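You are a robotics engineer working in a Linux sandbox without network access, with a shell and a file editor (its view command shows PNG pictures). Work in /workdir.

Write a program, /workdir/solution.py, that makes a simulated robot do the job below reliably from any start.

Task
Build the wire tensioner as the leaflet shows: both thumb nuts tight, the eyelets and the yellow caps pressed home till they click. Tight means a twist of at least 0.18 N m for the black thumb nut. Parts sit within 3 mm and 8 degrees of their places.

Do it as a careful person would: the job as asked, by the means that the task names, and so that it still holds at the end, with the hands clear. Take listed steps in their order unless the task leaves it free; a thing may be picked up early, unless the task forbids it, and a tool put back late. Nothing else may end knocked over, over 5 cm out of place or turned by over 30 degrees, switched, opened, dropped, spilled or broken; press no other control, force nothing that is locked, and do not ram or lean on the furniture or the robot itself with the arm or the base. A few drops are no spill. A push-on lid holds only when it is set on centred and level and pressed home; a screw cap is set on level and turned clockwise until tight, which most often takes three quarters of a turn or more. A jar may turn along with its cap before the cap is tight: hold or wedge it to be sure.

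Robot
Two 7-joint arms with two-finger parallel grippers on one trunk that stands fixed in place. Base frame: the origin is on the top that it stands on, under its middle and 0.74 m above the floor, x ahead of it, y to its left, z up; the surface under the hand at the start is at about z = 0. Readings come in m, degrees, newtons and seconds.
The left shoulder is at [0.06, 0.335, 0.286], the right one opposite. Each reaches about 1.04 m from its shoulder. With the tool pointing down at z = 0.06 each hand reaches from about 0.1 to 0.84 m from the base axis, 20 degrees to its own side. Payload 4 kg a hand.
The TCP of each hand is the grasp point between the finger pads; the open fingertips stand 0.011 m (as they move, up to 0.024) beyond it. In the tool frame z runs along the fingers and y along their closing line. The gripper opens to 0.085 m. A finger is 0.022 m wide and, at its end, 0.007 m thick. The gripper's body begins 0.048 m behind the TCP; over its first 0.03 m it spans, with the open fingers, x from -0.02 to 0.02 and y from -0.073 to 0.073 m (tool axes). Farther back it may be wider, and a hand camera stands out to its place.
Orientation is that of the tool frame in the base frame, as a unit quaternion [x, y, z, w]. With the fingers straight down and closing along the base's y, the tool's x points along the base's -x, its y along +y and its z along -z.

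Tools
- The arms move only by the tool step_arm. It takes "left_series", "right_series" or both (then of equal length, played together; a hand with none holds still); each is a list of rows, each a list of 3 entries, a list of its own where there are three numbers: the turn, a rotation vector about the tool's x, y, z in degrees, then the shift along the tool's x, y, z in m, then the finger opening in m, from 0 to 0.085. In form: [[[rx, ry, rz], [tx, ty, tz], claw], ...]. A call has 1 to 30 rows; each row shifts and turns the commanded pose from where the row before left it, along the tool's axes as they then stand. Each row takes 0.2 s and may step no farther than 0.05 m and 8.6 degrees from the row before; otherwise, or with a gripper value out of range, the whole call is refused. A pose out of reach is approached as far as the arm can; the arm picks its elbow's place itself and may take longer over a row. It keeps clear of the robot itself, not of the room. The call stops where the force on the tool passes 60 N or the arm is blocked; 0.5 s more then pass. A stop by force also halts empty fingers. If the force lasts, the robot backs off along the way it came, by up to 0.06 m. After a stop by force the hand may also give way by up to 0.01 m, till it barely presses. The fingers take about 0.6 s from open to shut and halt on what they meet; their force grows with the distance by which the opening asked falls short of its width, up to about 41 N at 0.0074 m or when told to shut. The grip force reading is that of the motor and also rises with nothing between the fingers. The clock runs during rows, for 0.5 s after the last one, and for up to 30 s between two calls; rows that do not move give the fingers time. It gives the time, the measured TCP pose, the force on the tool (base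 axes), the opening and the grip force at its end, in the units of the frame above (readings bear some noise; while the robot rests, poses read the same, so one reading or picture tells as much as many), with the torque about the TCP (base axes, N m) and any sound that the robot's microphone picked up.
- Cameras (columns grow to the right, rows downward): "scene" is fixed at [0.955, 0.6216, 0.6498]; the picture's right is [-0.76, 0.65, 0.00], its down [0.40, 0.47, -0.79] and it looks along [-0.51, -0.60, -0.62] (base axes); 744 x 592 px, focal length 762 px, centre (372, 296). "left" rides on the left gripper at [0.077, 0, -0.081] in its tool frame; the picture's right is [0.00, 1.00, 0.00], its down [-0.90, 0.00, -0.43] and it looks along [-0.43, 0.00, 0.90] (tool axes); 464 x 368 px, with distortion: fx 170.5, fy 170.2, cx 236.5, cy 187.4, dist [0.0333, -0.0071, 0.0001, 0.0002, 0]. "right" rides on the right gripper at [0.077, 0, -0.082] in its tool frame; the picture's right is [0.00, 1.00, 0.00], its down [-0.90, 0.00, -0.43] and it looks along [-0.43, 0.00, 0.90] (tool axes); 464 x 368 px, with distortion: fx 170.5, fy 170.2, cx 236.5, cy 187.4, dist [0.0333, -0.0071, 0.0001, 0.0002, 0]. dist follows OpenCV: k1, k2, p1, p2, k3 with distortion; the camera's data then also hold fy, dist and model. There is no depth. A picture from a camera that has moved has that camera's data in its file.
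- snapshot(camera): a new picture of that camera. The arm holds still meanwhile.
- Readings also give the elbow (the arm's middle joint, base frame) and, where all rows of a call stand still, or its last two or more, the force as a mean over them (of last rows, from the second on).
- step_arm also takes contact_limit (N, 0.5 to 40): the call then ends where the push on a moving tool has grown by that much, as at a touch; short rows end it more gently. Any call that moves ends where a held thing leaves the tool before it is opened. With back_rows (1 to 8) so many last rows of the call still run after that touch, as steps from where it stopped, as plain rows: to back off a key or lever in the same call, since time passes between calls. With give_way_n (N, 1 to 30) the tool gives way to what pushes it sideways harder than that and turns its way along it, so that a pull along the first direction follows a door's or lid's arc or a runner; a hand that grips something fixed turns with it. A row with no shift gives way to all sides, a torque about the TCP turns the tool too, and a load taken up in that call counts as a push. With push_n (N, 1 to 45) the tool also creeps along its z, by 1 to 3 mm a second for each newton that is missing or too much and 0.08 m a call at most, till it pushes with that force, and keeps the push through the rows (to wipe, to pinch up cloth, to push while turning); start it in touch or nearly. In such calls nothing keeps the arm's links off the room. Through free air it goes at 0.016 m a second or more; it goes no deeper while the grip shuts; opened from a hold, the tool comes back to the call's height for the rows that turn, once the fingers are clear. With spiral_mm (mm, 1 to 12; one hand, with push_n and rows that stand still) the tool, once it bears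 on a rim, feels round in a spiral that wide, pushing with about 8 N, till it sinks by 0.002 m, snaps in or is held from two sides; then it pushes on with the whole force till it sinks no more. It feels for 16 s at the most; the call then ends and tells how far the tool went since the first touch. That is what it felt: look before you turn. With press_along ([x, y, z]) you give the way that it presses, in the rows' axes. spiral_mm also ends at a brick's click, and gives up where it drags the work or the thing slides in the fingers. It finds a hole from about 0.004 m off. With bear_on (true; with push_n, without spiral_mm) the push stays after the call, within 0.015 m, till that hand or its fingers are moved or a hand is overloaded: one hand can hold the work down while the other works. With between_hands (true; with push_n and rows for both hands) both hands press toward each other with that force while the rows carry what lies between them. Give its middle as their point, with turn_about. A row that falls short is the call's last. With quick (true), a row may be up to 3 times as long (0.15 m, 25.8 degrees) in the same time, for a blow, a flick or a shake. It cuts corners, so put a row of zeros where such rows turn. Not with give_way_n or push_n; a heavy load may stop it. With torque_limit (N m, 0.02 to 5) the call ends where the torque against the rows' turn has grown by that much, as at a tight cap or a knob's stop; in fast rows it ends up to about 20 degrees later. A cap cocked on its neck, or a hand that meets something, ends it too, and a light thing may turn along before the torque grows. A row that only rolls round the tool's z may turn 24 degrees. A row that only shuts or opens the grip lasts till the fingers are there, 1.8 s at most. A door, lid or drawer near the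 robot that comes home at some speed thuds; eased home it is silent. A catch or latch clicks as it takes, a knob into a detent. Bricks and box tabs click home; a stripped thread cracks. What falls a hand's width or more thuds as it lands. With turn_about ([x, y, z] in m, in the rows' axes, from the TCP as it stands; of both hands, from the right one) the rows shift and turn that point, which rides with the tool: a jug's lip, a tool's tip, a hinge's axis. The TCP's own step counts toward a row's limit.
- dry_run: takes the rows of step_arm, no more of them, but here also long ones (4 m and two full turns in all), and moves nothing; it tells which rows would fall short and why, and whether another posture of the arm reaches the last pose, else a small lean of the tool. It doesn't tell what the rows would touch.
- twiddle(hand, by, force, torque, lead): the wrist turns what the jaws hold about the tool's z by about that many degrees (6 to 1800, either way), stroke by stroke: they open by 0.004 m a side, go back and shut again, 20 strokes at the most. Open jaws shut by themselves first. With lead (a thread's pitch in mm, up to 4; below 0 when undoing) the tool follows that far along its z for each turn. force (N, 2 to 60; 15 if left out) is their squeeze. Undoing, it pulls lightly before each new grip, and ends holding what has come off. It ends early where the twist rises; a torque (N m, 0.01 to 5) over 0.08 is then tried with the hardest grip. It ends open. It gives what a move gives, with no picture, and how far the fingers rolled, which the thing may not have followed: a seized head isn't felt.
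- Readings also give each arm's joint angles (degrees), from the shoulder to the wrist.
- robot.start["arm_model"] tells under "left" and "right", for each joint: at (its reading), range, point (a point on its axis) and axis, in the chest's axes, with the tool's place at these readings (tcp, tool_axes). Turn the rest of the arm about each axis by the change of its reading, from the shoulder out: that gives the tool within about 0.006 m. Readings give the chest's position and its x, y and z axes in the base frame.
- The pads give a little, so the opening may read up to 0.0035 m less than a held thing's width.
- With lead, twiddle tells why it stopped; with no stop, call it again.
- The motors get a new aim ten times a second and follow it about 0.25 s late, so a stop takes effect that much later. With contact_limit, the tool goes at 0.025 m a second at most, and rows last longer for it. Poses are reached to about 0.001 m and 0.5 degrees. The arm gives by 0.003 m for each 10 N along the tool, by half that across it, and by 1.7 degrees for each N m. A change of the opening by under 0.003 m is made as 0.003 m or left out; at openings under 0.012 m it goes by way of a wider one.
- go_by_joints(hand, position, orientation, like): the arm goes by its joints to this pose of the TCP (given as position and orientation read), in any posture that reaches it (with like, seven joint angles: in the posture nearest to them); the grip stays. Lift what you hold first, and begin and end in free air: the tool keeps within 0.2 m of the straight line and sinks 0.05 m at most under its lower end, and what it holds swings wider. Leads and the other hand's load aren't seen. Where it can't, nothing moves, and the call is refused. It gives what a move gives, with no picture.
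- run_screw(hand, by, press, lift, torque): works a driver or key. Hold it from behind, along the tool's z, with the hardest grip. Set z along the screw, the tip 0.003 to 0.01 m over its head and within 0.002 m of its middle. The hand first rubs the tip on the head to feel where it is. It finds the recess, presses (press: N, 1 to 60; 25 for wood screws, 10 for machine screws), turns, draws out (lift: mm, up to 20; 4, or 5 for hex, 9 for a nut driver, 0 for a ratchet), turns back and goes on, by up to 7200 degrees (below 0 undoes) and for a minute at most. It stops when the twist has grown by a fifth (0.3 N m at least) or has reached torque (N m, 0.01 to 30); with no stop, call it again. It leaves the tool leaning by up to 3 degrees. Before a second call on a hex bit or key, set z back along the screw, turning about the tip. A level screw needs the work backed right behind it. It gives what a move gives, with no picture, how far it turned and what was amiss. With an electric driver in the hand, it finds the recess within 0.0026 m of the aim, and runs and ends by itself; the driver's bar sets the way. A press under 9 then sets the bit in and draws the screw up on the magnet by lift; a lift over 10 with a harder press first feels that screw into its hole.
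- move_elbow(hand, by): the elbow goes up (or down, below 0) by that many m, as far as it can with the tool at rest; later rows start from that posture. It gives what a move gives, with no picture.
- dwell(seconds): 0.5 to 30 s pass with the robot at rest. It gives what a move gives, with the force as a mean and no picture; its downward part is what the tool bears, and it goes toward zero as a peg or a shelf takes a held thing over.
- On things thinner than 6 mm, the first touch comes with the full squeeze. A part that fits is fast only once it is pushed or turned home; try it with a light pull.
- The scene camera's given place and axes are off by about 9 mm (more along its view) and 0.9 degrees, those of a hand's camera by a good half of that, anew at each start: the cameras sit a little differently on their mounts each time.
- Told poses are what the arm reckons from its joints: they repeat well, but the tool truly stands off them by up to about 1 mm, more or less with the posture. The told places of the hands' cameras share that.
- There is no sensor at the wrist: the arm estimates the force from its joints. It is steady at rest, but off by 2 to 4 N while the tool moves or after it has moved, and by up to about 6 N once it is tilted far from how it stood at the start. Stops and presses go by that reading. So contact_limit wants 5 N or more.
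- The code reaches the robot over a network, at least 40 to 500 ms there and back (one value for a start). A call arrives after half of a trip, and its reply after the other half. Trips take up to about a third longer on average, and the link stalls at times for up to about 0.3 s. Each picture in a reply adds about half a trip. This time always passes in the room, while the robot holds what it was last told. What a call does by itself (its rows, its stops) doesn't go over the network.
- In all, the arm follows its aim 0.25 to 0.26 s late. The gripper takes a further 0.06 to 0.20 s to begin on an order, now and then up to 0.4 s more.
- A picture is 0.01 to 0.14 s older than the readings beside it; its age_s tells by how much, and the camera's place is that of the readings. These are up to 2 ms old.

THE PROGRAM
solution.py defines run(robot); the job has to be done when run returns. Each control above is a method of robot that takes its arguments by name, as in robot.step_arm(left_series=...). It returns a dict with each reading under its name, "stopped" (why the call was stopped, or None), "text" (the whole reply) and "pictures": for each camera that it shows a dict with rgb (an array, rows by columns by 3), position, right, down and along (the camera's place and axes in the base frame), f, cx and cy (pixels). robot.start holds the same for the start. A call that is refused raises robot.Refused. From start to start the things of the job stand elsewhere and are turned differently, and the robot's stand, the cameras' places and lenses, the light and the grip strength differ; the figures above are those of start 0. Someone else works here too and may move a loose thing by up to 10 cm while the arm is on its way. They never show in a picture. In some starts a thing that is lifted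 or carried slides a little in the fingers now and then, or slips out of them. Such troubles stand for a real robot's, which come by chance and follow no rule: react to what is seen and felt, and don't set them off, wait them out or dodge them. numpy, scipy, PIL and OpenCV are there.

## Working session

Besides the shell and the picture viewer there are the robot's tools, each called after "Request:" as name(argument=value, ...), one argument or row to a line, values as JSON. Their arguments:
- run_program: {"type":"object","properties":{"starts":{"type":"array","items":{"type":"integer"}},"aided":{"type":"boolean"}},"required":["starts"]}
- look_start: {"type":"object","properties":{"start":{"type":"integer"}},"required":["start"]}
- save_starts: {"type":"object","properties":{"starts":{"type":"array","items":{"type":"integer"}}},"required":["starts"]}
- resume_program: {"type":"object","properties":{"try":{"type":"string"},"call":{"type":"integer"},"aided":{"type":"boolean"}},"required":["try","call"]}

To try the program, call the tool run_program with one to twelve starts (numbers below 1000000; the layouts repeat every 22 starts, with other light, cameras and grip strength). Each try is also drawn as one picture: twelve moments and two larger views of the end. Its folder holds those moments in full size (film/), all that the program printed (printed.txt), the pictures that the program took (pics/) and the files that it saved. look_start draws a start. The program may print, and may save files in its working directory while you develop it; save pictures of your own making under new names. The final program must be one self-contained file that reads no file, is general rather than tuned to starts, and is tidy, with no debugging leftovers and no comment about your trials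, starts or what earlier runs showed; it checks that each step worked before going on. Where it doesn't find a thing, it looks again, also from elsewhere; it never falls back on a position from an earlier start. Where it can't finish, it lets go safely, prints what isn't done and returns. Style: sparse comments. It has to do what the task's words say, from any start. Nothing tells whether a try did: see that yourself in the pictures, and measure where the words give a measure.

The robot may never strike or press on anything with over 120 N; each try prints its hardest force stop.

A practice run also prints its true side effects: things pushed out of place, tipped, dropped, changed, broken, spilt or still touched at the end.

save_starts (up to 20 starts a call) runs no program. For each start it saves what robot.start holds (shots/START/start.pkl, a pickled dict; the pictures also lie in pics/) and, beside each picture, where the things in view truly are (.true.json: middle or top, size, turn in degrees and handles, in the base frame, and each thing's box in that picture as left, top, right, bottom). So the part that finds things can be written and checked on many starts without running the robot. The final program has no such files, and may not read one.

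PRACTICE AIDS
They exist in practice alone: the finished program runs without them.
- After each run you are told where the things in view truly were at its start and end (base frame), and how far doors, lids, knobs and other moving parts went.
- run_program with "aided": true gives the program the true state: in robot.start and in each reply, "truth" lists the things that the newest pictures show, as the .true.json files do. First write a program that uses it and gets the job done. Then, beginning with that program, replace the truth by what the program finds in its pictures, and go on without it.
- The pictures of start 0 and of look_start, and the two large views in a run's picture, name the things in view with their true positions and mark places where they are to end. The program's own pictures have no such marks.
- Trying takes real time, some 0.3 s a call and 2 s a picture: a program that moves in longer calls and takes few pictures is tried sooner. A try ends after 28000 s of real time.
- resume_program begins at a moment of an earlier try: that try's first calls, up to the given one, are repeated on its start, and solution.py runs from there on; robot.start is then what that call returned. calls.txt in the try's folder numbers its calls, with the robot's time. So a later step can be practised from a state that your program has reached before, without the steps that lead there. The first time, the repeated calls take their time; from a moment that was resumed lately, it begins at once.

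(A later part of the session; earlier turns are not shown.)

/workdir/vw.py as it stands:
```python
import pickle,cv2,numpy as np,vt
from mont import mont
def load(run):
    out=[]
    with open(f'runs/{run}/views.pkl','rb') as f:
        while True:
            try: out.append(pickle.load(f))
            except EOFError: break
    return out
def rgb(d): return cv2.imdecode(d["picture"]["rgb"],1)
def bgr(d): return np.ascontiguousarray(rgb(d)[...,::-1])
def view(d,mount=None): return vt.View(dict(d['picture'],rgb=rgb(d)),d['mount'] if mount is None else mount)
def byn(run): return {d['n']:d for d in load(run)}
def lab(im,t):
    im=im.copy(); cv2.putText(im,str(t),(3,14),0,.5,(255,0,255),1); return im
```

Request:
run_program(
  starts=[149,148,146,140,138,133,150,151,152,153,147,145],
)

```text
start 149: the program ran to its end; ended at 1113 s after 634 calls; force stops 0; side effects: none; picture: runs/039_start149/film.png
truly, at the start (base frame, m): tensioner plate middle [0.536, -0.167, 0.029], turned -143.0 degrees; steel pressure disc middle [0.546, 0.023, 0.004], turned 108.0 degrees; white wiper pad middle [0.404, 0.071, 0.005], turned 28.0 degrees; white wiper pad middle [0.295, -0.236, 0.005], turned -167.0 degrees; steel pressure disc middle [0.343, 0.112, 0.004], turned 96.0 degrees; tension wheel middle [0.283, -0.11, 0.008], turned 4.0 degrees; orange dancer arm middle [0.758, -0.226, 0.016], turned 60.0 degrees; pink guide pulley middle [0.522, 0.151, 0.006], turned 154.0 degrees; pink guide pulley middle [0.837, -0.169, 0.006], turned 171.0 degrees; black thumb nut middle [0.45, 0.166, 0.008], turned 101.0 degrees; black thumb nut middle [0.341, 0.056, 0.008], turned 68.0 degrees; yellow retaining cap middle [0.764, 0.203, 0.007], turned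 -177.0 degrees; yellow retaining cap middle [0.456, 0.063, 0.007], turned 73.0 degrees; yellow retaining cap middle [0.753, -0.123, 0.007], turned 79.0 degrees; red wire eyelet middle [0.622, 0.032, 0.007], turned -14.0 degrees; red wire eyelet middle [0.931, 0.083, 0.007], turned -90.0 degrees
truly, at the end (base frame, m): tensioner plate middle [0.535, -0.167, 0.029], turned -142.0 degrees; steel pressure disc middle [0.573, -0.093, 0.018], turned 100.0 degrees; white wiper pad middle [0.573, -0.093, 0.027], turned 18.0 degrees; white wiper pad middle [0.573, -0.093, 0.037], turned -142.0 degrees; steel pressure disc middle [0.573, -0.094, 0.046], turned 59.0 degrees; tension wheel middle [0.563, -0.183, 0.022], turned 12.0 degrees; orange dancer arm middle [0.475, -0.227, 0.028], turned 162.0 degrees; pink guide pulley middle [0.486, -0.153, 0.02], turned -154.0 degrees; pink guide pulley middle [0.433, -0.214, 0.029], turned -85.0 degrees; black thumb nut middle [0.573, -0.093, 0.058], turned 73.0 degrees; black thumb nut middle [0.563, -0.183, 0.039], turned 32.0 degrees; yellow retaining cap middle [0.514, -0.241, 0.029], turned 25.0 degrees; yellow retaining cap middle [0.486, -0.152, 0.033], turned 58.0 degrees; yellow retaining cap middle [0.433, -0.214, 0.042], turned -136.0 degrees; red wire eyelet middle [0.462, -0.288, 0.023], turned 38.0 degrees; red wire eyelet middle [0.618, -0.058, 0.023], turned -143.0 degrees
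[1113] the tensioner is built

start 148: the program ran to its end; ended at 1707 s after 1118 calls; force stops 0; side effects: none; picture: runs/039_start148/film.png
truly, at the start (base frame, m): tensioner plate middle [0.452, 0.172, 0.029], turned -11.0 degrees; steel pressure disc middle [0.762, 0.155, 0.004], turned 45.0 degrees; white wiper pad middle [0.836, 0.183, 0.005], turned 11.0 degrees; white wiper pad middle [0.538, -0.032, 0.005], turned 71.0 degrees; steel pressure disc middle [0.437, -0.023, 0.004], turned 142.0 degrees; tension wheel middle [0.721, 0.012, 0.008], turned 88.0 degrees; orange dancer arm middle [0.075, 0.106, 0.016], turned -122.0 degrees; pink guide pulley middle [0.287, -0.034, 0.006], turned -131.0 degrees; pink guide pulley middle [0.149, 0.117, 0.006], turned 20.0 degrees; black thumb nut middle [0.515, -0.086, 0.008], turned 175.0 degrees; black thumb nut middle [0.743, -0.077, 0.008], turned -47.0 degrees; yellow retaining cap middle [0.397, -0.15, 0.007], turned 38.0 degrees; yellow retaining cap middle [0.273, 0.038, 0.007], turned 4.0 degrees; yellow retaining cap middle [0.204, -0.051, 0.007], turned 171.0 degrees; red wire eyelet middle [0.605, -0.111, 0.007], turned 47.0 degrees; red wire eyelet middle [0.607, 0.007, 0.007], turned 71.0 degrees
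truly, at the end (base frame, m): tensioner plate middle [0.452, 0.172, 0.029], turned -11.0 degrees; steel pressure disc middle [0.372, 0.151, 0.018], turned -26.0 degrees; white wiper pad middle [0.372, 0.151, 0.037], turned 141.0 degrees; white wiper pad middle [0.372, 0.152, 0.027], turned 109.0 degrees; steel pressure disc middle [0.372, 0.152, 0.046], turned -167.0 degrees; tension wheel middle [0.445, 0.204, 0.022], turned -26.0 degrees; orange dancer arm middle [0.538, 0.166, 0.028], turned -66.0 degrees; pink guide pulley middle [0.473, 0.125, 0.02], turned -129.0 degrees; pink guide pulley middle [0.424, 0.0, 0.006], turned 75.0 degrees; black thumb nut middle [0.371, 0.152, 0.058], turned 167.0 degrees; black thumb nut middle [0.446, 0.204, 0.039], turned -104.0 degrees; yellow retaining cap middle [0.397, -0.15, 0.007], turned 38.0 degrees; yellow retaining cap middle [0.273, 0.038, 0.007], turned 4.0 degrees; yellow retaining cap middle [0.204, -0.051, 0.007], turned 171.0 degrees; red wire eyelet middle [0.591, 0.196, 0.023], turned 170.0 degrees; red wire eyelet middle [0.315, 0.162, 0.023], turned 170.0 degrees
[274] that is a disc
[656] the nut slipped out of the fingers
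[1112] the pulley needs another grip
[1122] the pulley is not where it was
[1138] the pulley needs another grip
[1140] the pulley is not where it was
[1154] the pulley needs another grip
[1177] the pulley needs another grip
[1217] the pulley needs another grip
[1220] the pulley is not where it was
[1236] the pulley needs another grip
[1283] the pulley needs another grip
[1302] the pulley needs another grip
[1322] the pulley needs another grip
[1326] the pulley is not where it was
[1343] the pulley needs another grip
[1365] the pulley needs another grip
[1390] the pulley needs another grip
[1416] the pulley needs another grip
[1448] the pulley needs another grip
[1469] the pulley needs another grip
[1491] the pulley needs another grip
[1515] the pulley needs another grip
[1518] the pulley is not where it was
[1538] the pulley needs another grip
[1544] the pulley is not where it was
[1559] the pulley needs another grip
[1589] the pulley needs another grip
[1623] the pulley needs another grip
[1626] the pulley is not where it was
[1642] the pulley needs another grip
[1670] the pulley needs another grip
[1674] the pulley is not where it was
[1691] the pulley needs another grip
[1701] the pulley is not where it was
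[1706] not done: pulley on the dancer arm, cap over the plate pulley, cap on the pivot, cap on the dancer arm

start 146: the program ran to its end; ended at 1177 s after 545 calls; force stops 0; side effects: none; picture: runs/039_start146/film.png
truly, at the start (base frame, m): tensioner plate middle [0.45, -0.055, 0.029], turned 0.0 degrees; steel pressure disc middle [0.151, 0.114, 0.004], turned 105.0 degrees; white wiper pad middle [0.382, 0.057, 0.005], turned 167.0 degrees; white wiper pad middle [0.424, 0.144, 0.005], turned 154.0 degrees; steel pressure disc middle [0.194, -0.16, 0.004], turned 58.0 degrees; tension wheel middle [0.208, 0.02, 0.008], turned 175.0 degrees; orange dancer arm middle [0.72, -0.27, 0.016], turned 44.0 degrees; pink guide pulley middle [0.517, 0.166, 0.006], turned -19.0 degrees; pink guide pulley middle [0.719, 0.042, 0.006], turned 129.0 degrees; black thumb nut middle [0.26, 0.124, 0.008], turned 110.0 degrees; black thumb nut middle [0.432, -0.215, 0.008], turned -164.0 degrees; yellow retaining cap middle [0.613, 0.131, 0.007], turned 112.0 degrees; yellow retaining cap middle [0.441, 0.054, 0.007], turned -121.0 degrees; yellow retaining cap middle [0.89, 0.046, 0.007], turned -71.0 degrees; red wire eyelet middle [0.709, 0.173, 0.007], turned 87.0 degrees; red wire eyelet middle [0.359, 0.114, 0.007], turned -32.0 degrees
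truly, at the end (base frame, m): tensioner plate middle [0.45, -0.054, 0.029], turned 0.0 degrees; steel pressure disc middle [0.375, -0.088, 0.046], turned 74.0 degrees; white wiper pad middle [0.375, -0.088, 0.037], turned -169.0 degrees; white wiper pad middle [0.375, -0.088, 0.027], turned 123.0 degrees; steel pressure disc middle [0.375, -0.088, 0.018], turned 72.0 degrees; tension wheel middle [0.438, -0.024, 0.022], turned 160.0 degrees; orange dancer arm middle [0.534, -0.044, 0.028], turned -57.0 degrees; pink guide pulley middle [0.479, -0.096, 0.02], turned -19.0 degrees; pink guide pulley middle [0.558, -0.08, 0.029], turned 162.0 degrees; black thumb nut middle [0.438, -0.024, 0.039], turned 94.0 degrees; black thumb nut middle [0.375, -0.088, 0.058], turned 151.0 degrees; yellow retaining cap middle [0.512, -0.009, 0.029], turned 22.0 degrees; yellow retaining cap middle [0.48, -0.096, 0.033], turned -137.0 degrees; yellow retaining cap middle [0.558, -0.08, 0.042], turned -22.0 degrees; red wire eyelet middle [0.318, -0.088, 0.023], turned -1.0 degrees; red wire eyelet middle [0.582, -0.004, 0.023], turned 180.0 degrees
[203] the pad needs another grip
[256] the disc is not where it was
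[877] the thumb nut over the wheel is not tight
[1177] the tensioner is built

start 140: the program ran to its end; ended at 1407 s after 769 calls; force stops 0; side effects: none; picture: runs/039_start140/film.png
truly, at the start (base frame, m): tensioner plate middle [0.245, 0.15, 0.029], turned -90.0 degrees; steel pressure disc middle [0.036, 0.234, 0.004], turned 176.0 degrees; white wiper pad middle [0.169, 0.376, 0.005], turned -160.0 degrees; white wiper pad middle [0.3, 0.425, 0.005], turned 149.0 degrees; steel pressure disc middle [0.372, 0.184, 0.004], turned -166.0 degrees; tension wheel middle [0.38, 0.453, 0.008], turned 48.0 degrees; orange dancer arm middle [0.288, -0.104, 0.016], turned 123.0 degrees; pink guide pulley middle [0.279, -0.241, 0.006], turned 148.0 degrees; pink guide pulley middle [0.058, -0.085, 0.006], turned -3.0 degrees; black thumb nut middle [0.493, 0.167, 0.008], turned -84.0 degrees; black thumb nut middle [0.423, -0.056, 0.008], turned -34.0 degrees; yellow retaining cap middle [0.462, 0.114, 0.007], turned 18.0 degrees; yellow retaining cap middle [0.434, 0.176, 0.007], turned -16.0 degrees; yellow retaining cap middle [0.345, 0.136, 0.007], turned -69.0 degrees; red wire eyelet middle [0.079, 0.125, 0.007], turned -114.0 degrees; red wire eyelet middle [0.16, -0.071, 0.007], turned -120.0 degrees
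truly, at the end (base frame, m): tensioner plate middle [0.245, 0.15, 0.029], turned -90.0 degrees; steel pressure disc middle [0.21, 0.225, 0.046], turned -50.0 degrees; white wiper pad middle [0.21, 0.226, 0.027], turned -118.0 degrees; white wiper pad middle [0.21, 0.225, 0.037], turned 104.0 degrees; steel pressure disc middle [0.21, 0.225, 0.018], turned -151.0 degrees; tension wheel middle [0.275, 0.162, 0.022], turned -11.0 degrees; orange dancer arm middle [0.256, 0.064, 0.028], turned -145.0 degrees; pink guide pulley middle [0.204, 0.12, 0.02], turned -151.0 degrees; pink guide pulley middle [0.22, 0.039, 0.029], turned 33.0 degrees; black thumb nut middle [0.21, 0.225, 0.058], turned -152.0 degrees; black thumb nut middle [0.275, 0.162, 0.039], turned -4.0 degrees; yellow retaining cap middle [0.29, 0.088, 0.029], turned 22.0 degrees; yellow retaining cap middle [0.203, 0.12, 0.033], turned 0.0 degrees; yellow retaining cap middle [0.221, 0.039, 0.042], turned 31.0 degrees; red wire eyelet middle [0.295, 0.018, 0.023], turned -89.0 degrees; red wire eyelet middle [0.21, 0.282, 0.023], turned -90.0 degrees
[147] the fingers missed the eyelet
[175] the fingers missed the eyelet
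[238] the eyelet slipped out of the fingers
[1092] the lever needs another grip
[1106] the lever slipped out of the fingers
[1407] the tensioner is built

start 138: the program ran to its end; ended at 1111 s after 627 calls; force stops 0; side effects: none; picture: runs/039_start138/film.png
truly, at the start (base frame, m): tensioner plate middle [0.3, -0.022, 0.029], turned -102.0 degrees; steel pressure disc middle [0.353, 0.288, 0.004], turned 14.0 degrees; white wiper pad middle [0.155, 0.131, 0.005], turned -37.0 degrees; white wiper pad middle [0.291, 0.347, 0.005], turned 96.0 degrees; steel pressure disc middle [0.478, 0.233, 0.004], turned -176.0 degrees; tension wheel middle [0.402, 0.37, 0.008], turned -169.0 degrees; orange dancer arm middle [0.208, -0.289, 0.016], turned -156.0 degrees; pink guide pulley middle [0.148, -0.043, 0.006], turned 102.0 degrees; pink guide pulley middle [0.463, -0.147, 0.006], turned 170.0 degrees; black thumb nut middle [0.529, 0.22, 0.008], turned 90.0 degrees; black thumb nut middle [0.282, 0.254, 0.008], turned 96.0 degrees; yellow retaining cap middle [0.497, 0.019, 0.007], turned -119.0 degrees; yellow retaining cap middle [0.529, -0.019, 0.007], turned -32.0 degrees; yellow retaining cap middle [0.347, -0.314, 0.007], turned -81.0 degrees; red wire eyelet middle [0.464, -0.229, 0.007], turned -56.0 degrees; red wire eyelet middle [0.505, -0.091, 0.007], turned 20.0 degrees
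truly, at the end (base frame, m): tensioner plate middle [0.3, -0.022, 0.029], turned -102.0 degrees; steel pressure disc middle [0.281, 0.059, 0.018], turned 18.0 degrees; white wiper pad middle [0.282, 0.058, 0.027], turned -40.0 degrees; white wiper pad middle [0.282, 0.058, 0.037], turned 140.0 degrees; steel pressure disc middle [0.281, 0.058, 0.046], turned -142.0 degrees; tension wheel middle [0.333, -0.016, 0.022], turned -106.0 degrees; orange dancer arm middle [0.294, -0.107, 0.028], turned -158.0 degrees; pink guide pulley middle [0.253, -0.123, 0.029], turned 111.0 degrees; pink guide pulley middle [0.253, -0.042, 0.02], turned 159.0 degrees; black thumb nut middle [0.332, -0.016, 0.039], turned -169.0 degrees; black thumb nut middle [0.281, 0.059, 0.058], turned 47.0 degrees; yellow retaining cap middle [0.332, -0.092, 0.029], turned -147.0 degrees; yellow retaining cap middle [0.253, -0.043, 0.033], turned -44.0 degrees; yellow retaining cap middle [0.253, -0.123, 0.042], turned -90.0 degrees; red wire eyelet middle [0.323, -0.161, 0.023], turned 79.0 degrees; red wire eyelet middle [0.293, 0.114, 0.023], turned 78.0 degrees
[926] the pulley needs another grip
[948] the pulley needs another grip
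[968] the pulley needs another grip
[1111] the tensioner is built

start 133: the program ran to its end; ended at 683 s after 359 calls; force stops 0; side effects: none; picture: runs/039_start133/film.png
truly, at the start (base frame, m): tensioner plate middle [0.295, 0.1, 0.029], turned -90.0 degrees; steel pressure disc middle [0.435, 0.176, 0.004], turned -158.0 degrees; white wiper pad middle [0.121, 0.131, 0.005], turned 15.0 degrees; white wiper pad middle [0.489, 0.397, 0.005], turned -39.0 degrees; steel pressure disc middle [0.091, 0.203, 0.004], turned 168.0 degrees; tension wheel middle [0.217, 0.344, 0.008], turned -173.0 degrees; orange dancer arm middle [0.231, -0.269, 0.016], turned 177.0 degrees; pink guide pulley middle [0.444, -0.285, 0.006], turned -130.0 degrees; pink guide pulley middle [0.465, -0.145, 0.006], turned 60.0 degrees; black thumb nut middle [0.327, 0.299, 0.008], turned -24.0 degrees; black thumb nut middle [0.403, 0.316, 0.008], turned 42.0 degrees; yellow retaining cap middle [0.276, -0.116, 0.007], turned 60.0 degrees; yellow retaining cap middle [0.495, 0.092, 0.007], turned -30.0 degrees; yellow retaining cap middle [0.112, 0.054, 0.007], turned -131.0 degrees; red wire eyelet middle [0.45, 0.195, 0.012], turned 45.0 degrees; red wire eyelet middle [0.426, -0.214, 0.007], turned 58.0 degrees
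truly, at the end (base frame, m): tensioner plate middle [0.295, 0.1, 0.029], turned -90.0 degrees; steel pressure disc middle [0.432, 0.173, 0.004], turned -156.0 degrees; white wiper pad middle [0.26, 0.175, 0.027], turned 15.0 degrees; tension wheel middle [0.217, 0.344, 0.008], turned -173.0 degrees; orange dancer arm middle [0.231, -0.269, 0.016], turned 177.0 degrees; pink guide pulley middle [0.444, -0.285, 0.006], turned -130.0 degrees; pink guide pulley middle [0.465, -0.145, 0.006], turned 60.0 degrees; black thumb nut middle [0.327, 0.299, 0.008], turned -24.0 degrees; black thumb nut middle [0.403, 0.316, 0.008], turned 42.0 degrees; yellow retaining cap middle [0.276, -0.116, 0.007], turned 60.0 degrees; yellow retaining cap middle [0.495, 0.092, 0.007], turned -30.0 degrees; yellow retaining cap middle [0.112, 0.054, 0.007], turned -131.0 degrees; red wire eyelet middle [0.345, -0.032, 0.023], turned -90.0 degrees; red wire eyelet middle [0.26, 0.232, 0.023], turned -89.0 degrees
[124] the eyelet needs another grip
[293] no clear way for the right arm
[313] no clear way for the left arm
[313] no clear way for the left arm
[313] no clear way for the right arm
[313] no clear way for the left arm
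[313] no clear way for the right arm
[353] the disc is not where it was
[411] the disc is not where it was
[437] no clear way for the right arm
[444] no clear way for the right arm
[531] the fingers missed the pad
[532] found no pad that can be taken and fitted
[676] no clear way for the right arm
[682] no clear way for the right arm
[682] no clear way for the right arm
[682] no clear way for the right arm
[682] no clear way for the right arm
[682] no clear way for the right arm
[682] no clear way for the right arm
[682] no clear way for the right arm
[682] no clear way for the right arm
[682] no clear way for the right arm
[682] no clear way for the right arm
[682] no clear way for the right arm
[682] no clear way for the right arm
[682] no clear way for the right arm
[682] no clear way for the right arm
[682] no clear way for the right arm
[682] no clear way for the right arm
[682] no clear way for the right arm
[682] no clear way for the right arm
[682] no clear way for the right arm
[682] no clear way for the right arm
[682] no clear way for the right arm
[682] not done: upper pad, upper steel disc, tension wheel, thumb nut over the discs, thumb nut over the wheel, dancer arm, pulley on the plate, pulley on the dancer arm, cap over the plate pulley, cap on the pivot, cap on the dancer arm

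start 150: the program ran to its end; ended at 1119 s after 650 calls; force stops 0; side effects: none; picture: runs/039_start150/film.png
truly, at the start (base frame, m): tensioner plate middle [0.295, 0.05, 0.029], turned -90.0 degrees; steel pressure disc middle [0.522, 0.102, 0.004], turned -90.0 degrees; white wiper pad middle [0.372, 0.385, 0.005], turned -122.0 degrees; white wiper pad middle [0.16, 0.336, 0.005], turned 121.0 degrees; steel pressure disc middle [0.176, 0.232, 0.004], turned 110.0 degrees; tension wheel middle [0.456, 0.287, 0.008], turned 33.0 degrees; orange dancer arm middle [0.181, -0.301, 0.016], turned 103.0 degrees; pink guide pulley middle [0.099, -0.056, 0.006], turned 5.0 degrees; pink guide pulley middle [0.148, 0.046, 0.006], turned 135.0 degrees; black thumb nut middle [0.217, 0.405, 0.008], turned 113.0 degrees; black thumb nut middle [0.072, 0.101, 0.008], turned 150.0 degrees; yellow retaining cap middle [0.184, 0.092, 0.007], turned -178.0 degrees; yellow retaining cap middle [0.195, -0.202, 0.007], turned -1.0 degrees; yellow retaining cap middle [0.454, -0.173, 0.007], turned -78.0 degrees; red wire eyelet middle [0.456, 0.016, 0.011], turned 0.0 degrees; red wire eyelet middle [0.339, -0.144, 0.007], turned 40.0 degrees
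truly, at the end (base frame, m): tensioner plate middle [0.295, 0.05, 0.029], turned -90.0 degrees; steel pressure disc middle [0.26, 0.125, 0.018], turned -75.0 degrees; white wiper pad middle [0.26, 0.125, 0.027], turned -23.0 degrees; white wiper pad middle [0.26, 0.125, 0.037], turned 116.0 degrees; steel pressure disc middle [0.26, 0.124, 0.046], turned 95.0 degrees; tension wheel middle [0.325, 0.062, 0.022], turned 94.0 degrees; orange dancer arm middle [0.306, -0.036, 0.028], turned -145.0 degrees; pink guide pulley middle [0.27, -0.06, 0.029], turned -65.0 degrees; pink guide pulley middle [0.253, 0.02, 0.02], turned 108.0 degrees; black thumb nut middle [0.325, 0.062, 0.039], turned 175.0 degrees; black thumb nut middle [0.26, 0.125, 0.058], turned 7.0 degrees; yellow retaining cap middle [0.27, -0.06, 0.042], turned 171.0 degrees; yellow retaining cap middle [0.34, -0.012, 0.029], turned 30.0 degrees; yellow retaining cap middle [0.253, 0.02, 0.033], turned -92.0 degrees; red wire eyelet middle [0.345, -0.082, 0.023], turned -90.0 degrees; red wire eyelet middle [0.26, 0.182, 0.023], turned -90.0 degrees
[269] the fingers missed the pad
[1119] the tensioner is built

start 151: the program ran to its end; ended at 1073 s after 605 calls; force stops 0; side effects: none; picture: runs/039_start151/film.png
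truly, at the start (base frame, m): tensioner plate middle [0.55, -0.055, 0.029], turned 0.0 degrees; steel pressure disc middle [0.23, -0.048, 0.004], turned -11.0 degrees; white wiper pad middle [0.416, 0.071, 0.005], turned -152.0 degrees; white wiper pad middle [0.366, 0.159, 0.005], turned -78.0 degrees; steel pressure disc middle [0.423, -0.189, 0.004], turned -167.0 degrees; tension wheel middle [0.525, 0.08, 0.008], turned 28.0 degrees; orange dancer arm middle [0.746, -0.09, 0.016], turned 99.0 degrees; pink guide pulley middle [0.566, -0.23, 0.006], turned -30.0 degrees; pink guide pulley middle [0.724, 0.16, 0.006], turned -161.0 degrees; black thumb nut middle [0.555, 0.182, 0.008], turned -23.0 degrees; black thumb nut middle [0.454, -0.276, 0.008], turned -1.0 degrees; yellow retaining cap middle [0.5, -0.209, 0.007], turned -72.0 degrees; yellow retaining cap middle [0.838, 0.05, 0.007], turned -40.0 degrees; yellow retaining cap middle [0.814, -0.226, 0.007], turned 12.0 degrees; red wire eyelet middle [0.81, -0.081, 0.007], turned 91.0 degrees; red wire eyelet middle [0.26, 0.03, 0.007], turned -159.0 degrees
truly, at the end (base frame, m): tensioner plate middle [0.547, -0.055, 0.029], turned 1.0 degrees; steel pressure disc middle [0.471, -0.091, 0.046], turned 1.0 degrees; white wiper pad middle [0.472, -0.091, 0.037], turned -168.0 degrees; white wiper pad middle [0.472, -0.091, 0.027], turned -61.0 degrees; steel pressure disc middle [0.472, -0.091, 0.018], turned -151.0 degrees; tension wheel middle [0.534, -0.025, 0.022], turned 14.0 degrees; orange dancer arm middle [0.631, -0.043, 0.028], turned -57.0 degrees; pink guide pulley middle [0.654, -0.08, 0.029], turned -36.0 degrees; pink guide pulley middle [0.577, -0.096, 0.02], turned 176.0 degrees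; black thumb nut middle [0.472, -0.091, 0.058], turned -94.0 degrees; black thumb nut middle [0.534, -0.025, 0.039], turned 27.0 degrees; yellow retaining cap middle [0.577, -0.096, 0.033], turned -56.0 degrees; yellow retaining cap middle [0.654, -0.08, 0.042], turned 26.0 degrees; yellow retaining cap middle [0.608, -0.009, 0.029], turned 100.0 degrees; red wire eyelet middle [0.678, -0.003, 0.023], turned -180.0 degrees; red wire eyelet middle [0.415, -0.091, 0.023], turned 1.0 degrees
[1073] the tensioner is built

start 152: the program ran to its end; ended at 1228 s after 724 calls; force stops 0; side effects: none; picture: runs/039_start152/film.png
truly, at the start (base frame, m): tensioner plate middle [0.45, -0.055, 0.029], turned 0.0 degrees; steel pressure disc middle [0.228, -0.14, 0.004], turned 66.0 degrees; white wiper pad middle [0.443, -0.234, 0.005], turned -29.0 degrees; white wiper pad middle [0.41, 0.099, 0.005], turned -2.0 degrees; steel pressure disc middle [0.332, 0.17, 0.004], turned 14.0 degrees; tension wheel middle [0.206, 0.021, 0.008], turned 131.0 degrees; orange dancer arm middle [0.67, -0.067, 0.016], turned -80.0 degrees; pink guide pulley middle [0.799, -0.22, 0.006], turned -7.0 degrees; pink guide pulley middle [0.831, -0.045, 0.006], turned 43.0 degrees; black thumb nut middle [0.334, 0.06, 0.008], turned 151.0 degrees; black thumb nut middle [0.399, 0.165, 0.008], turned 102.0 degrees; yellow retaining cap middle [0.605, 0.15, 0.007], turned 46.0 degrees; yellow retaining cap middle [0.684, 0.146, 0.007], turned 18.0 degrees; yellow retaining cap middle [0.485, 0.154, 0.007], turned 34.0 degrees; red wire eyelet middle [0.641, -0.209, 0.007], turned 153.0 degrees; red wire eyelet middle [0.732, -0.008, 0.007], turned 173.0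 degrees
truly, at the end (base frame, m): tensioner plate middle [0.451, -0.055, 0.029], turned 0.0 degrees; steel pressure disc middle [0.375, -0.089, 0.018], turned 96.0 degrees; white wiper pad middle [0.376, -0.089, 0.027], turned -30.0 degrees; white wiper pad middle [0.376, -0.089, 0.037], turned -24.0 degrees; steel pressure disc middle [0.376, -0.089, 0.046], turned 43.0 degrees; tension wheel middle [0.439, -0.024, 0.022], turned 99.0 degrees; orange dancer arm middle [0.535, -0.045, 0.028], turned -57.0 degrees; pink guide pulley middle [0.559, -0.081, 0.029], turned 9.0 degrees; pink guide pulley middle [0.48, -0.097, 0.02], turned -2.0 degrees; black thumb nut middle [0.439, -0.025, 0.039], turned 139.0 degrees; black thumb nut middle [0.376, -0.089, 0.058], turned 99.0 degrees; yellow retaining cap middle [0.559, -0.082, 0.042], turned 25.0 degrees; yellow retaining cap middle [0.513, -0.01, 0.029], turned -13.0 degrees; yellow retaining cap middle [0.481, -0.097, 0.033], turned 33.0 degrees; red wire eyelet middle [0.319, -0.088, 0.023], turned 179.0 degrees; red wire eyelet middle [0.583, -0.006, 0.023], turned 179.0 degrees
[62] the eyelet slipped out of the fingers
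[135] the eyelet slipped out of the fingers
[908] the lever slipped out of the fingers
[1228] the tensioner is built

start 153: the program ran to its end; ended at 1122 s after 669 calls; force stops 0; side effects: none; picture: runs/039_start153/film.png
truly, at the start (base frame, m): tensioner plate middle [0.295, 0.05, 0.029], turned -90.0 degrees; steel pressure disc middle [0.195, 0.378, 0.004], turned -69.0 degrees; white wiper pad middle [0.407, 0.307, 0.005], turned -13.0 degrees; white wiper pad middle [0.442, 0.389, 0.005], turned -126.0 degrees; steel pressure disc middle [0.425, 0.196, 0.004], turned 89.0 degrees; tension wheel middle [0.508, -0.005, 0.008], turned -105.0 degrees; orange dancer arm middle [0.177, -0.149, 0.016], turned -21.0 degrees; pink guide pulley middle [0.158, 0.153, 0.006], turned 10.0 degrees; pink guide pulley middle [0.106, -0.023, 0.006], turned 132.0 degrees; black thumb nut middle [0.524, -0.135, 0.008], turned -3.0 degrees; yellow retaining cap middle [0.372, -0.296, 0.007], turned 118.0 degrees; yellow retaining cap middle [0.121, 0.035, 0.007], turned 104.0 degrees; yellow retaining cap middle [0.487, -0.348, 0.007], turned 125.0 degrees; red wire eyelet middle [0.358, -0.184, 0.007], turned 75.0 degrees; red wire eyelet middle [0.178, -0.266, 0.007], turned -19.0 degrees; leaflet middle [0.66, -0.004, 0.133], turned -92.0 degrees
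truly, at the end (base frame, m): tensioner plate middle [0.295, 0.05, 0.029], turned -90.0 degrees; steel pressure disc middle [0.26, 0.125, 0.046], turned -40.0 degrees; white wiper pad middle [0.26, 0.125, 0.027], turned -23.0 degrees; white wiper pad middle [0.26, 0.125, 0.037], turned -148.0 degrees; steel pressure disc middle [0.259, 0.125, 0.018], turned 90.0 degrees; tension wheel middle [0.325, 0.062, 0.022], turned -75.0 degrees; orange dancer arm middle [0.306, -0.035, 0.028], turned -147.0 degrees; pink guide pulley middle [0.27, -0.058, 0.029], turned 120.0 degrees; pink guide pulley middle [0.253, 0.02, 0.02], turned -108.0 degrees; black thumb nut middle [0.26, 0.125, 0.058], turned -20.0 degrees; black thumb nut middle [0.325, 0.062, 0.039], turned 28.0 degrees; yellow retaining cap middle [0.253, 0.02, 0.033], turned 118.0 degrees; yellow retaining cap middle [0.269, -0.058, 0.042], turned 18.0 degrees; yellow retaining cap middle [0.34, -0.012, 0.029], turned 169.0 degrees; red wire eyelet middle [0.26, 0.182, 0.023], turned -90.0 degrees; red wire eyelet middle [0.345, -0.082, 0.023], turned 90.0 degrees
[229] the fingers missed the pad
[1122] the tensioner is built

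start 147: the program ran to its end; ended at 1382 s after 707 calls; force stops 0; side effects: none; picture: runs/039_start147/film.png
truly, at the start (base frame, m): tensioner plate middle [0.158, 0.116, 0.029], turned 86.0 degrees; steel pressure disc middle [0.192, 0.366, 0.004], turned 87.0 degrees; white wiper pad middle [0.019, 0.213, 0.005], turned -34.0 degrees; steel pressure disc middle [0.288, 0.438, 0.004], turned 134.0 degrees; tension wheel middle [0.358, 0.111, 0.008], turned -85.0 degrees; orange dancer arm middle [0.05, -0.157, 0.016], turned -138.0 degrees; pink guide pulley middle [0.353, -0.095, 0.006], turned -145.0 degrees; pink guide pulley middle [0.23, -0.119, 0.006], turned -126.0 degrees; black thumb nut middle [-0.035, 0.315, 0.008], turned 29.0 degrees; black thumb nut middle [0.31, 0.199, 0.008], turned 75.0 degrees; yellow retaining cap middle [0.372, 0.008, 0.007], turned 36.0 degrees; yellow retaining cap middle [0.33, -0.179, 0.007], turned -127.0 degrees; yellow retaining cap middle [0.269, 0.098, 0.007], turned -110.0 degrees; red wire eyelet middle [0.161, -0.088, 0.007], turned -40.0 degrees; red wire eyelet middle [0.31, 0.262, 0.007], turned -128.0 degrees; leaflet middle [0.52, 0.11, 0.133], turned -90.0 degrees
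truly, at the end (base frame, m): tensioner plate middle [0.158, 0.116, 0.029], turned 86.0 degrees; steel pressure disc middle [0.187, 0.038, 0.046], turned 144.0 degrees; white wiper pad middle [0.187, 0.039, 0.027], turned 179.0 degrees; white wiper pad middle [0.187, 0.038, 0.037], turned 99.0 degrees; steel pressure disc middle [0.188, 0.039, 0.018], turned 113.0 degrees; tension wheel middle [0.126, 0.106, 0.022], turned -59.0 degrees; orange dancer arm middle [0.152, 0.202, 0.028], turned 31.0 degrees; pink guide pulley middle [0.202, 0.143, 0.02], turned -119.0 degrees; pink guide pulley middle [0.19, 0.224, 0.029], turned -110.0 degrees; black thumb nut middle [0.127, 0.106, 0.039], turned -141.0 degrees; black thumb nut middle [0.187, 0.039, 0.058], turned 51.0 degrees; yellow retaining cap middle [0.117, 0.181, 0.029], turned 46.0 degrees; yellow retaining cap middle [0.19, 0.224, 0.042], turned -21.0 degrees; yellow retaining cap middle [0.202, 0.143, 0.033], turned -114.0 degrees; red wire eyelet middle [0.117, 0.251, 0.023], turned -95.0 degrees; red wire eyelet middle [0.183, -0.018, 0.024], turned 86.0 degrees
[180] no clear way for the left arm
[221] no clear way for the left arm
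[1382] the tensioner is built

start 145: the program ran to its end; ended at 998 s after 590 calls; force stops 0; side effects: none; picture: runs/039_start145/film.png
truly, at the start (base frame, m): tensioner plate middle [0.295, -0.05, 0.029], turned -90.0 degrees; steel pressure disc middle [0.448, -0.014, 0.004], turned 139.0 degrees; white wiper pad middle [0.297, 0.226, 0.005], turned -11.0 degrees; white wiper pad middle [0.49, 0.202, 0.005], turned 94.0 degrees; steel pressure disc middle [0.304, 0.305, 0.004], turned 35.0 degrees; tension wheel middle [0.383, 0.295, 0.008], turned -105.0 degrees; orange dancer arm middle [0.186, -0.418, 0.016], turned 89.0 degrees; pink guide pulley middle [0.339, -0.318, 0.006], turned -44.0 degrees; pink guide pulley middle [0.044, -0.148, 0.006], turned -153.0 degrees; black thumb nut middle [0.091, 0.126, 0.008], turned -58.0 degrees; black thumb nut middle [0.42, 0.11, 0.008], turned 59.0 degrees; yellow retaining cap middle [0.522, -0.229, 0.007], turned -173.0 degrees; yellow retaining cap middle [0.151, -0.259, 0.007], turned 155.0 degrees; yellow retaining cap middle [0.253, -0.422, 0.007], turned -147.0 degrees; red wire eyelet middle [0.5, -0.298, 0.007], turned -151.0 degrees; red wire eyelet middle [0.15, 0.061, 0.007], turned -32.0 degrees
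truly, at the end (base frame, m): tensioner plate middle [0.295, -0.05, 0.029], turned -90.0 degrees; steel pressure disc middle [0.26, 0.025, 0.046], turned 155.0 degrees; white wiper pad middle [0.26, 0.025, 0.027], turned -5.0 degrees; white wiper pad middle [0.26, 0.024, 0.037], turned 120.0 degrees; steel pressure disc middle [0.26, 0.024, 0.018], turned 19.0 degrees; tension wheel middle [0.324, -0.039, 0.022], turned -120.0 degrees; orange dancer arm middle [0.304, -0.135, 0.028], turned -148.0 degrees; pink guide pulley middle [0.253, -0.08, 0.02], turned -45.0 degrees; pink guide pulley middle [0.267, -0.158, 0.029], turned 162.0 degrees; black thumb nut middle [0.325, -0.039, 0.039], turned -100.0 degrees; black thumb nut middle [0.26, 0.025, 0.058], turned 37.0 degrees; yellow retaining cap middle [0.339, -0.113, 0.029], turned 128.0 degrees; yellow retaining cap middle [0.252, -0.08, 0.033], turned 107.0 degrees; yellow retaining cap middle [0.267, -0.158, 0.042], turned 169.0 degrees; red wire eyelet middle [0.344, -0.183, 0.023], turned 90.0 degrees; red wire eyelet middle [0.26, 0.082, 0.023], turned -91.0 degrees
[753] no clear way for the left arm
[998] the tensioner is built
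```

```bash
cd /workdir; cat fa.txt fb.txt fc.txt | cut -c1-420
```

```text
 RESULT 12 ok t 1011 calls 436 pics 83 cpu 44 [];
 the lever regrip; RESULT 14 ok t 975 calls 427 pics 77 cpu 77 [];
 * go_by_joints; RESULT 16 ok t 976 calls 430 pics 81 cpu 69 [];
 the lever regrip; RESULT 18 ok t 1018 calls 462 pics 89 cpu 54 [(73, 'dropped', 'eyelet', 5)];
 RESULT 20 ok t 956 calls 420 pics 79 cpu 101 [];
 RESULT 13 ok t 947 calls 419 pics 79 cpu 34 [];
 * go_by_joints; no clear way for the left arm; RESULT 15 ok t 1107 calls 518 pics 97 cpu 142 [];
 RESULT 17 ok t 1017 calls 455 pics 85 cpu 53 [];
x2 * go_by_joints; RESULT 19 ok t 1025 calls 459 pics 85 cpu 140 [];
 RESULT 21 ok t 1019 calls 456 pics 85 cpu 36 [];
 * moved pulley; * moved cap; the cap is not where it was; RESULT 0 ok t 967 calls 419 pics 83 cpu 57 [];
 * moved nut;x2 * slid eyelet; * go_by_joints; * lies 90; SLIP lever; * go_by_joints; RESULT 2 ok t 970 calls 433 pics 82 cpu 77 [];
 * slid lever; RESULT 4 ok t 961 calls 426 pics 79 cpu 41 [];
 * go_by_joints; * moved eyelet; SLIP eyelet; * moved cap; * on the plate; * lies 90; SLIP nut; * lies 90; RESULT 6 ok t 1155 calls 540 pics 112 cpu 62 [];
 * go_by_joints; SLIP lever; * slid pulley; RESULT 8 ok t 1108 calls 506 pics 94 cpu 44 [];
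 * moved disc; * moved cap; * go_by_joints; * moved pulley; the pulley is not where it was; * go_by_joints; RESULT 10 ok t 950 calls 406 pics 80 cpu 71 [];
 * moved lever; the eyelet in the OUT slot has not stayed on; the fingers missed the eyelet; * moved wheel;x2 the fingers missed the eyelet; * moved pulley; the fingers missed the eyelet; found no eyelet that can be taken and fitted; * moved lever;x4 the fingers missed the eyelet; * moved pad; found no eyelet that can be taken and fitted;x4 the fingers missed the eyelet; found no eyelet that can be taken and fitted;x
 * slid eyelet; * slid disc; the lever regrip; * slid cap; RESULT 14 ok t 1002 calls 453 pics 79 cpu 84 [];
 * go_by_joints; * slid disc; * moved pulley; * lies 90; SLIP nut;x2 * moved pulley; the pulley is not where it was; RESULT 16 ok t 1093 calls 514 pics 101 cpu 67 [];
 * moved pulley; * slid nut; * lies 90;x2 SLIP lever; * slid pulley; RESULT 18 ok t 1066 calls 485 pics 95 cpu 38 [(73, 'dropped', 'eyelet', 5)];
 * lies 90; SLIP eyelet; * go_by_joints; * moved pulley; the pulley is not where it was; * lies 90;x2 SLIP pulley; RESULT 20 ok t 1137 calls 539 pics 111 cpu 53 [];
 SLIP eyelet; * lies 90; SLIP eyelet; * slid eyelet; the eyelet regrip; * moved cap; * moved pulley; * slid pulley; RESULT 1 ok t 1237 calls 576 pics 120 cpu 86 [];
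 * go_by_joints; * moved disc; RESULT 3 ok t 950 calls 415 pics 76 cpu 44 [];
 * go_by_joints; * moved cap; * lies 90; SLIP pulley; * on the plate; SLIP cap; RESULT 5 ok t 1073 calls 485 pics 100 cpu 55 [];
 * go_by_joints; * slid eyelet; * slid disc; * lies 90; SLIP wheel; * slid wheel; * lies 90; SLIP wheel; RESULT 7 ok t 1124 calls 532 pics 108 cpu 60 [];
 * go_by_joints; SLIP eyelet; * moved pad; the eyelet in the OUT slot has not stayed on; SLIP eyelet; * lies 90; SLIP eyelet;x2 * moved cap; RESULT 9 ok t 1181 calls 560 pics 116 cpu 62 [];
 * go_by_joints; RESULT 11 ok t 935 calls 414 pics 76 cpu 36 [];
 * slid pad; * slid lever; RESULT 13 ok t 981 calls 444 pics 80 cpu 35 [];
 * moved eyelet; * go_by_joints; * on the plate; * lies 90; SLIP eyelet; * moved cap;x2 * go_by_joints; * slid pulley; * moved cap; RESULT 15 ok t 1259 calls 600 pics 111 cpu 136 [];
 * on the plate; SLIP eyelet; * moved lever; * on the plate; * lies 90; SLIP nut; the thumb nut over the wheel has not stayed on; RESULT 17 ok t 1121 calls 527 pics 103 cpu 93 [];
 * go_by_joints; * moved pulley; * moved cap; * go_by_joints; SLIP lever; * moved cap; the cap is not where it was; RESULT 19 ok t 1087 calls 507 pics 100 cpu 82 [];
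 * moved cap; RESULT 21 ok t 1075 calls 485 pics 90 cpu 35 [];
```

```bash
cd /workdir && grep -n "STEP pulley on the dancer" runs/039_start148/log.txt | head -2; awk '/STEP pulley on the dancer/{f=1} f' runs/039_start148/log.txt | head -70 | cut -c1-220; grep BEARINGS runs/039_start148/log.txt
```

```text
433:[559 1267s] STEP pulley on the dancer arm real 1903
442:[568 1283s] STEP pulley on the dancer arm real 1916
[559 1267s] STEP pulley on the dancer arm real 1903
[560 1270s]   flew left (361,-70,66 h-30 t0) [63, 42, 16, 94, -15, 45, -11]
[562 1273s]   flew left (455,93,66 h-30 t0) [41, 38, 15, 103, -14, 40, 12]
[565 1279s]     move_elbow {'by': 0.2} (291.2,-10.8,65.7 y59.7) F [-0.5, 1.3, -1.6] op 0.0452 q [74, 36, 26, 112, -24, 38, -92] []
[565 1279s]   flew left (291,-11,66 h60 t0) [74, 36, 26, 112, -24, 38, -92]
[566 1279s]   examined pulley -> pulley (425.3,-0.5,0.0 y0.0)  tilt 0 doubt 0 []
[566 1279s]   pick left pulley (425.3,-0.5,0.0 y0.0) (425,-1,25 h-45 t0) direct e1.1 s1.00 w0.54
[567 1283s]   flew left (425,-0,104 h-45 t0) [40, 37, -3, 94, 2, 49, 1]
[568 1283s] !! the pulley needs another grip
[568 1283s] STEP pulley on the dancer arm real 1916
[568 1283s]   pick left pulley (425.7,-0.7,0.0 y-0.0) (428,-1,27 h-15 t-15) aside e3.5 s0.94 w0.54
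[569 1286s]   flew left (439,-3,106 h-15 t-15) [39, 48, 3, 74, -8, 73, -19]
[571 1287s]   flew left (427,-2,51 h-15 t-15) [39, 51, 2, 79, -8, 64, -18]
[572 1290s]     feel free [-0.1  0.5  0.1] F 0.4
[574 1292s]   took (425.5,-0.3,0.0 y0.0) s0.94 op 31.2 in hand [0.3 0.  0.1]
[575 1293s]   flew left (437,-4,105 h-15 t-15) [39, 47, 2, 75, -7, 72, -19]
[577 1294s]   flew left (428,-1,53 h-15 t-15) [39, 51, 2, 79, -8, 65, -18]
[578 1298s]     feel touch [-0.5 -0.1  0.9] F 0.1
[578 1298s]     let go, part at (424.5,-0.1,-0.1 y-14.8)
[581 1301s]   flew left (438,-3,106 h-15 t-15) [39, 47, 2, 75, -7, 72, -19]
[582 1301s]   aside (438,-3,106 h-15 t-15)
[582 1301s]   pick left pulley (425.0,0.8,0.0 y-0.0) (425,1,25 h-15 t0) direct e1.2 s1.00 w0.97
[583 1302s]   flew left (424,1,105 h-15 t-0) [44, 37, 4, 94, -4, 49, -24]
[584 1302s] !! the pulley needs another grip
[584 1302s] STEP pulley on the dancer arm real 1937
[584 1302s]   pick left pulley (425.1,0.7,0.0 y0.0) (426,-2,27 h-75 t-15) aside e3.5 s0.88 w0.97
[585 1306s]   flew left (429,-12,106 h-75 t-15) [43, 47, -8, 75, 13, 72, 20]
[587 1307s]   flew left (426,-2,52 h-75 t-15) [42, 51, -7, 80, 14, 64, 20]
[588 1310s]     feel free [ 0.1  0.6 -1. ] F 0.4
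[590 1312s]   took (424.8,0.3,0.0 y-0.0) s0.97 op 30.8 in hand [ 0.4  0.  -1.1]
[591 1313s]   flew left (428,-12,104 h-75 t-15) [43, 48, -8, 75, 13, 72, 20]
[593 1314s]   flew left (426,-2,51 h-75 t-15) [42, 51, -8, 80, 14, 64, 19]
[594 1317s]     feel free [ 1.  -0.3  1. ] F 2.9
[594 1317s]     let go, part at (426.1,-0.2,0.0 y-75.4)
[597 1320s]   flew left (428,-13,105 h-75 t-15) [43, 48, -8, 75, 13, 72, 20]
[598 1320s]   aside (428,-13,105 h-75 t-15)
[598 1320s]   pick left pulley (426.3,0.0,0.0 y-0.0) (426,0,25 h-75 t0) direct e1.2 s1.00 w0.92
[599 1322s]   flew left (426,1,105 h-75 t-0) [34, 38, -12, 93, 10, 50, 24]
[600 1322s] !! the pulley needs another grip
[600 1322s] STEP pulley on the dancer arm real 1959
[600 1322s]   pick left pulley (426.6,0.3,0.0 y-0.0) (429,1,27 h15 t-15) aside e3.5 s0.97 w0.92
[601 1326s]   flew left (439,4,104 h15 t-15) [37, 44, 6, 82, -17, 66, -39]
[602 1326s] !! the pulley is not where it was
[602 1326s] STEP pulley on the dancer arm real 1963
[603 1328s]   flew left (406,-94,66 h-0 t0) [56, 47, 8, 83, -7, 51, -45]
[605 1330s]   flew left (404,98,66 h0 t-0) [38, 34, 6, 112, -7, 34, -28]
[608 1336s]     move_elbow {'by': 0.2} (356.5,66.4,65.1 y-119.9) F [-0.7, 0.9, -1.5] op 0.0448 q [29, 34, -18, 114, 18, 34, 61] []
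[608 1336s]   flew left (356,66,65 h-120 t-0) [29, 34, -18, 114, 18, 34, 61]
[609 1336s]   examined pulley -> pulley (426.3,0.6,0.0 y0.0)  tilt 0 doubt 0 []
[609 1336s]   pick left pulley (426.3,0.6,0.0 y0.0) (426,1,25 h15 t0) direct e1.2 s1.00 w0.52
[610 1343s]   flew left (426,2,104 h15 t0) [54, 38, 20, 94, -15, 51, -44]
[611 1343s] !! the pulley needs another grip
[611 1343s] STEP pulley on the dancer arm real 1979
[611 1343s]   pick left pulley (426.5,0.6,0.0 y-0.0) (426,-2,27 h-105 t-15) aside e3.6 s0.88 w0.52
[612 1348s]   flew left (424,-13,106 h-105 t-15) [47, 44, -6, 83, 17, 64, 44]
[614 1349s]   flew left (426,-2,53 h-105 t-15) [47, 48, -5, 86, 19, 56, 42]
[615 1352s]     feel free [-0.5  0.1 -0.4] F -0.3
[617 1354s]   took (426.0,0.2,0.0 y-0.0) s1.00 op 30.8 in hand [-0.2  0.  -0.3]
[618 1356s]   flew left (421,-12,105 h-105 t-15) [47, 44, -6, 83, 18, 64, 44]
[620 1357s]   flew left (425,-4,52 h-105 t-15) [47, 48, -5, 87, 20, 56, 42]
[621 1360s]     feel free [-0.4  0.2  1.1] F 2.5
[621 1360s]     let go, part at (424.7,0.1,0.1 y-104.9)
[624 1363s]   flew left (422,-13,105 h-105 t-15) [48, 44, -5, 83, 18, 64, 44]
[625 1363s]   aside (422,-13,105 h-105 t-15)
[625 1363s]   pick left pulley (424.7,0.2,0.0 y-0.0) (425,0,25 h-105 t0) direct e1.2 s1.00 w0.91
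[626 1365s]   flew left (425,1,105 h-105 t-0) [34, 38, -12, 93, 10, 50, 54]
[627 1365s] !! the pulley needs another grip
[627 1365s] STEP pulley on the dancer arm real 2003
[627 1365s]   pick left pulley (425.3,0.1,0.0 y0.0) (430,3,27 h30 t-30) aside e3.8 s0.94 w0.91
[628 1370s]   flew left (448,13,102 h30 t-30) [30, 50, 10, 77, -32, 76, -38]
[21 41s] BEARINGS (513.1,-234.7,0.0 y-88.3) yellow 746,441; eyelet 608,7; pad 539,-33; pulley 150,116; cap 275,39; lever 76,105; cap 209,-50; cap 399,-148; disc 145,117; pad 438,-23; nut 516,-86; pulley 288,-35; eyelet 605,-110; pad 840,184; nut 744,-76; disc 762,157; wheel 722,13; plain 617,453; plain 341,-75
```

```bash
cd /workdir && cat t_v.py && cat t_127.py && python t_v.py runs/039_start148 566 568 584 602 && grep -n "that is a disc" -B14 runs/039_start148/log.txt | cut -c1-170
```

```text
import sys
from vw import *
run=sys.argv[1]; ns=[int(a) for a in sys.argv[2:]]
D=byn(run)
ims=[]
for n in ns:
    k=min(D,key=lambda m:abs(m-n)); ims.append(lab(bgr(D[k]),k))
cv2.imwrite('m.png',np.vstack([np.hstack(ims[i:i+3]+[ims[0]*0]*(3-len(ims[i:i+3]))) for i in range(0,len(ims),3)]))
from rp import *
import pickle
class R:
    class Refused(Exception): pass
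def builder(run,upto,layout):
    r=R(); r.start=pickle.load(open(f'shots/{layout}/start.pkl','rb'))
    b=Builder(r); bench=replay(run,upto); b.bench=b.pilot.bench=bench; b.pilot.choose_parking()
    for t in bench.things: t.checked=bool(t.kind)
    return b
if __name__=='__main__':
  for upto in (79,97,116):
    b=builder('037_start127',upto,17); bench=b.bench
    print(' '.join(S(t)+f'y{yaw_of(t.pose):.0f}' for t in bench.things if gap(t.pose,frame(.62,.03))<.15))
    for bench.slack in SLACKS:
        print([(p.arm.side,p.direct,round(p.effort,1),p.pose[:3,3].round(3),round(yaw_of(p.pose))) for p in b.picks(STEPS[1])])
    bench.things=[t for t in bench.things if t.kind]
    print([(p.arm.side,p.direct,round(p.effort,1),p.pose[:3,3].round(3),round(yaw_of(p.pose))) for p in b.picks(STEPS[1])])Traceback (most recent call last):
  File "/workdir/t_v.py", line 4, in <module>
    D=byn(run)
  File "/workdir/vw.py", line 13, in byn
    def byn(run): return {d['n']:d for d in load(run)}
                                            ~~~~^^^^^
  File "/workdir/vw.py", line 5, in load
    with open(f'runs/{run}/views.pkl','rb') as f:
         ~~~~^^^^^^^^^^^^^^^^^^^^^^^^^^^^^^
FileNotFoundError: [Errno 2] No such file or directory: 'runs/runs/039_start148/views.pkl'
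```

```bash
cd /workdir && cat rp.py; python t_v.py 039_start148 566 568 584 602 609 611 && grep -n "that is a disc" -B14 runs/039_start148/log.txt | cut -c1-170
```

```text
"""Replays a run's pictures through the bench."""
import sys,re,pickle
from vw import *
from vt import *
import vt
def replay(run,upto=10**9,each=None):
    log=open(f'runs/{run}/log.txt').read().splitlines()
    ev=[]
    for l in log:
        m=re.match(r'\[(\d+) \d+s\] (.*)',l)
        if m: ev.append((int(m[1]),m[2].strip()))
    bench=Bench(); names=[s.name for s in STEPS]
    def pose(t):
        m=re.search(r'\(([-\d.]+),([-\d.]+),([-\d.]+) y([-\d.]+)\)',t); return frame(float(m[1])*MM,float(m[2])*MM,float(m[3])*MM,float(m[4]))
    bench.leaflet=pose([t for n,t in ev if t.startswith('BEARINGS')][0]); bench.plate=pose([t for n,t in ev if t.startswith('located')][0])
    i=0; step=None
    for d in load(run):
        if d['n']>upto: break
        while i<len(ev) and ev[i][0]<d['n']:
            t=ev[i][1]; i+=1
            if t.startswith('STEP'): step=STEPS[names.index(t[5:t.index(' real')])]; bench.fitted=STEPS[:STEPS.index(step)]
            elif t.startswith(('plate (','located')): bench.plate=pose(t)
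            elif t.startswith('threaded True'): bench.fitted=STEPS[:STEPS.index(step)+1]
            elif t.startswith('took'):
                p=pose(t); bench.things=[x for x in bench.things if gap(x.pose,p)>.008 or not x.kind]
            elif t.startswith('!!') and re.search('slipped|not where it was|that is no|found no|not stayed',t) and 'plate is' not in t: bench.sought=step.kind
        v=view(d); held=[(d['load'][0],d['pose']@d['load'][1])] if d['load'] else []
        shown=bench.note(v,held)
        if each: each(d,v,bench,shown)
    return bench
def S(t): return f"{t.kind or '?'+t.colour}({t.pose[0,3]*1e3:.0f},{t.pose[1,3]*1e3:.0f},{t.pose[2,3]*1e3:.0f} s{t.support:.2f} w{t.whiteness:.2f}"+(f" {t.prisms[0][2]*2e3:.0f}x{t.prisms[0][3]*2e3:.0f}" if not t.kind else '')+f" d{t.seen_from:.2f})"
if __name__=='__main__':
    run=sys.argv[1]; a,b=int(sys.argv[2]),int(sys.argv[3])
    def each(d,v,bench,shown):
        if d['n']>=a: print(d['n'],d['where'][-3:-1],' '.join(S(t) for t in shown))
    bench=replay(run,b,each); print('ALL',' '.join(S(t) for t in bench.things))
99-[143 251s]   flew right (372,151,151 h64 t-0) [52, 44, -9, 72, 7, 65, 2]
100-[144 251s]     plate (452.1,171.9,0.0 y-10.7) [] uncovered 0 lever 
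101-[145 253s]   flew right (373,153,95 h64 t-0) [52, 48, -9, 75, 7, 58, 2]
102-[151 260s]     search True 5.4,-1.8:0.4/6 -0.1,0.3:1.4/4
103-[151 260s]     threaded True [-0.1  0.3 34.7] rest 0.0 entry 36.5
104-[151 260s]     let go, part at (371.8,151.7,56.7 y64.3)
105-[154 264s]   flew right (372,151,147 h64 t0) [52, 44, -10, 72, 7, 64, 2]
106-[155 264s]     plate (452.0,171.1,0.0 y-10.7) [] uncovered  lever 
107-[155 264s]     height -0.9(0.75)
108-[155 264s] STEP upper pad real 305
109-[155 264s]   pick right pad (436.4,-23.6,0.0 y-0.0) (436,-24,25 h15 t0) direct e1.3 s1.00 w0.63
110-[156 267s]   flew right (437,-23,105 h15 t0) [40, 37, 2, 95, -2, 48, -22]
111-[158 268s]   flew right (437,-24,50 h15 t-0) [40, 42, 2, 98, -2, 41, -22]
112-[159 270s]     feel free [-0.3  0.3 -0.4] F 0.6
113:[161 274s] !! that is a disc
```

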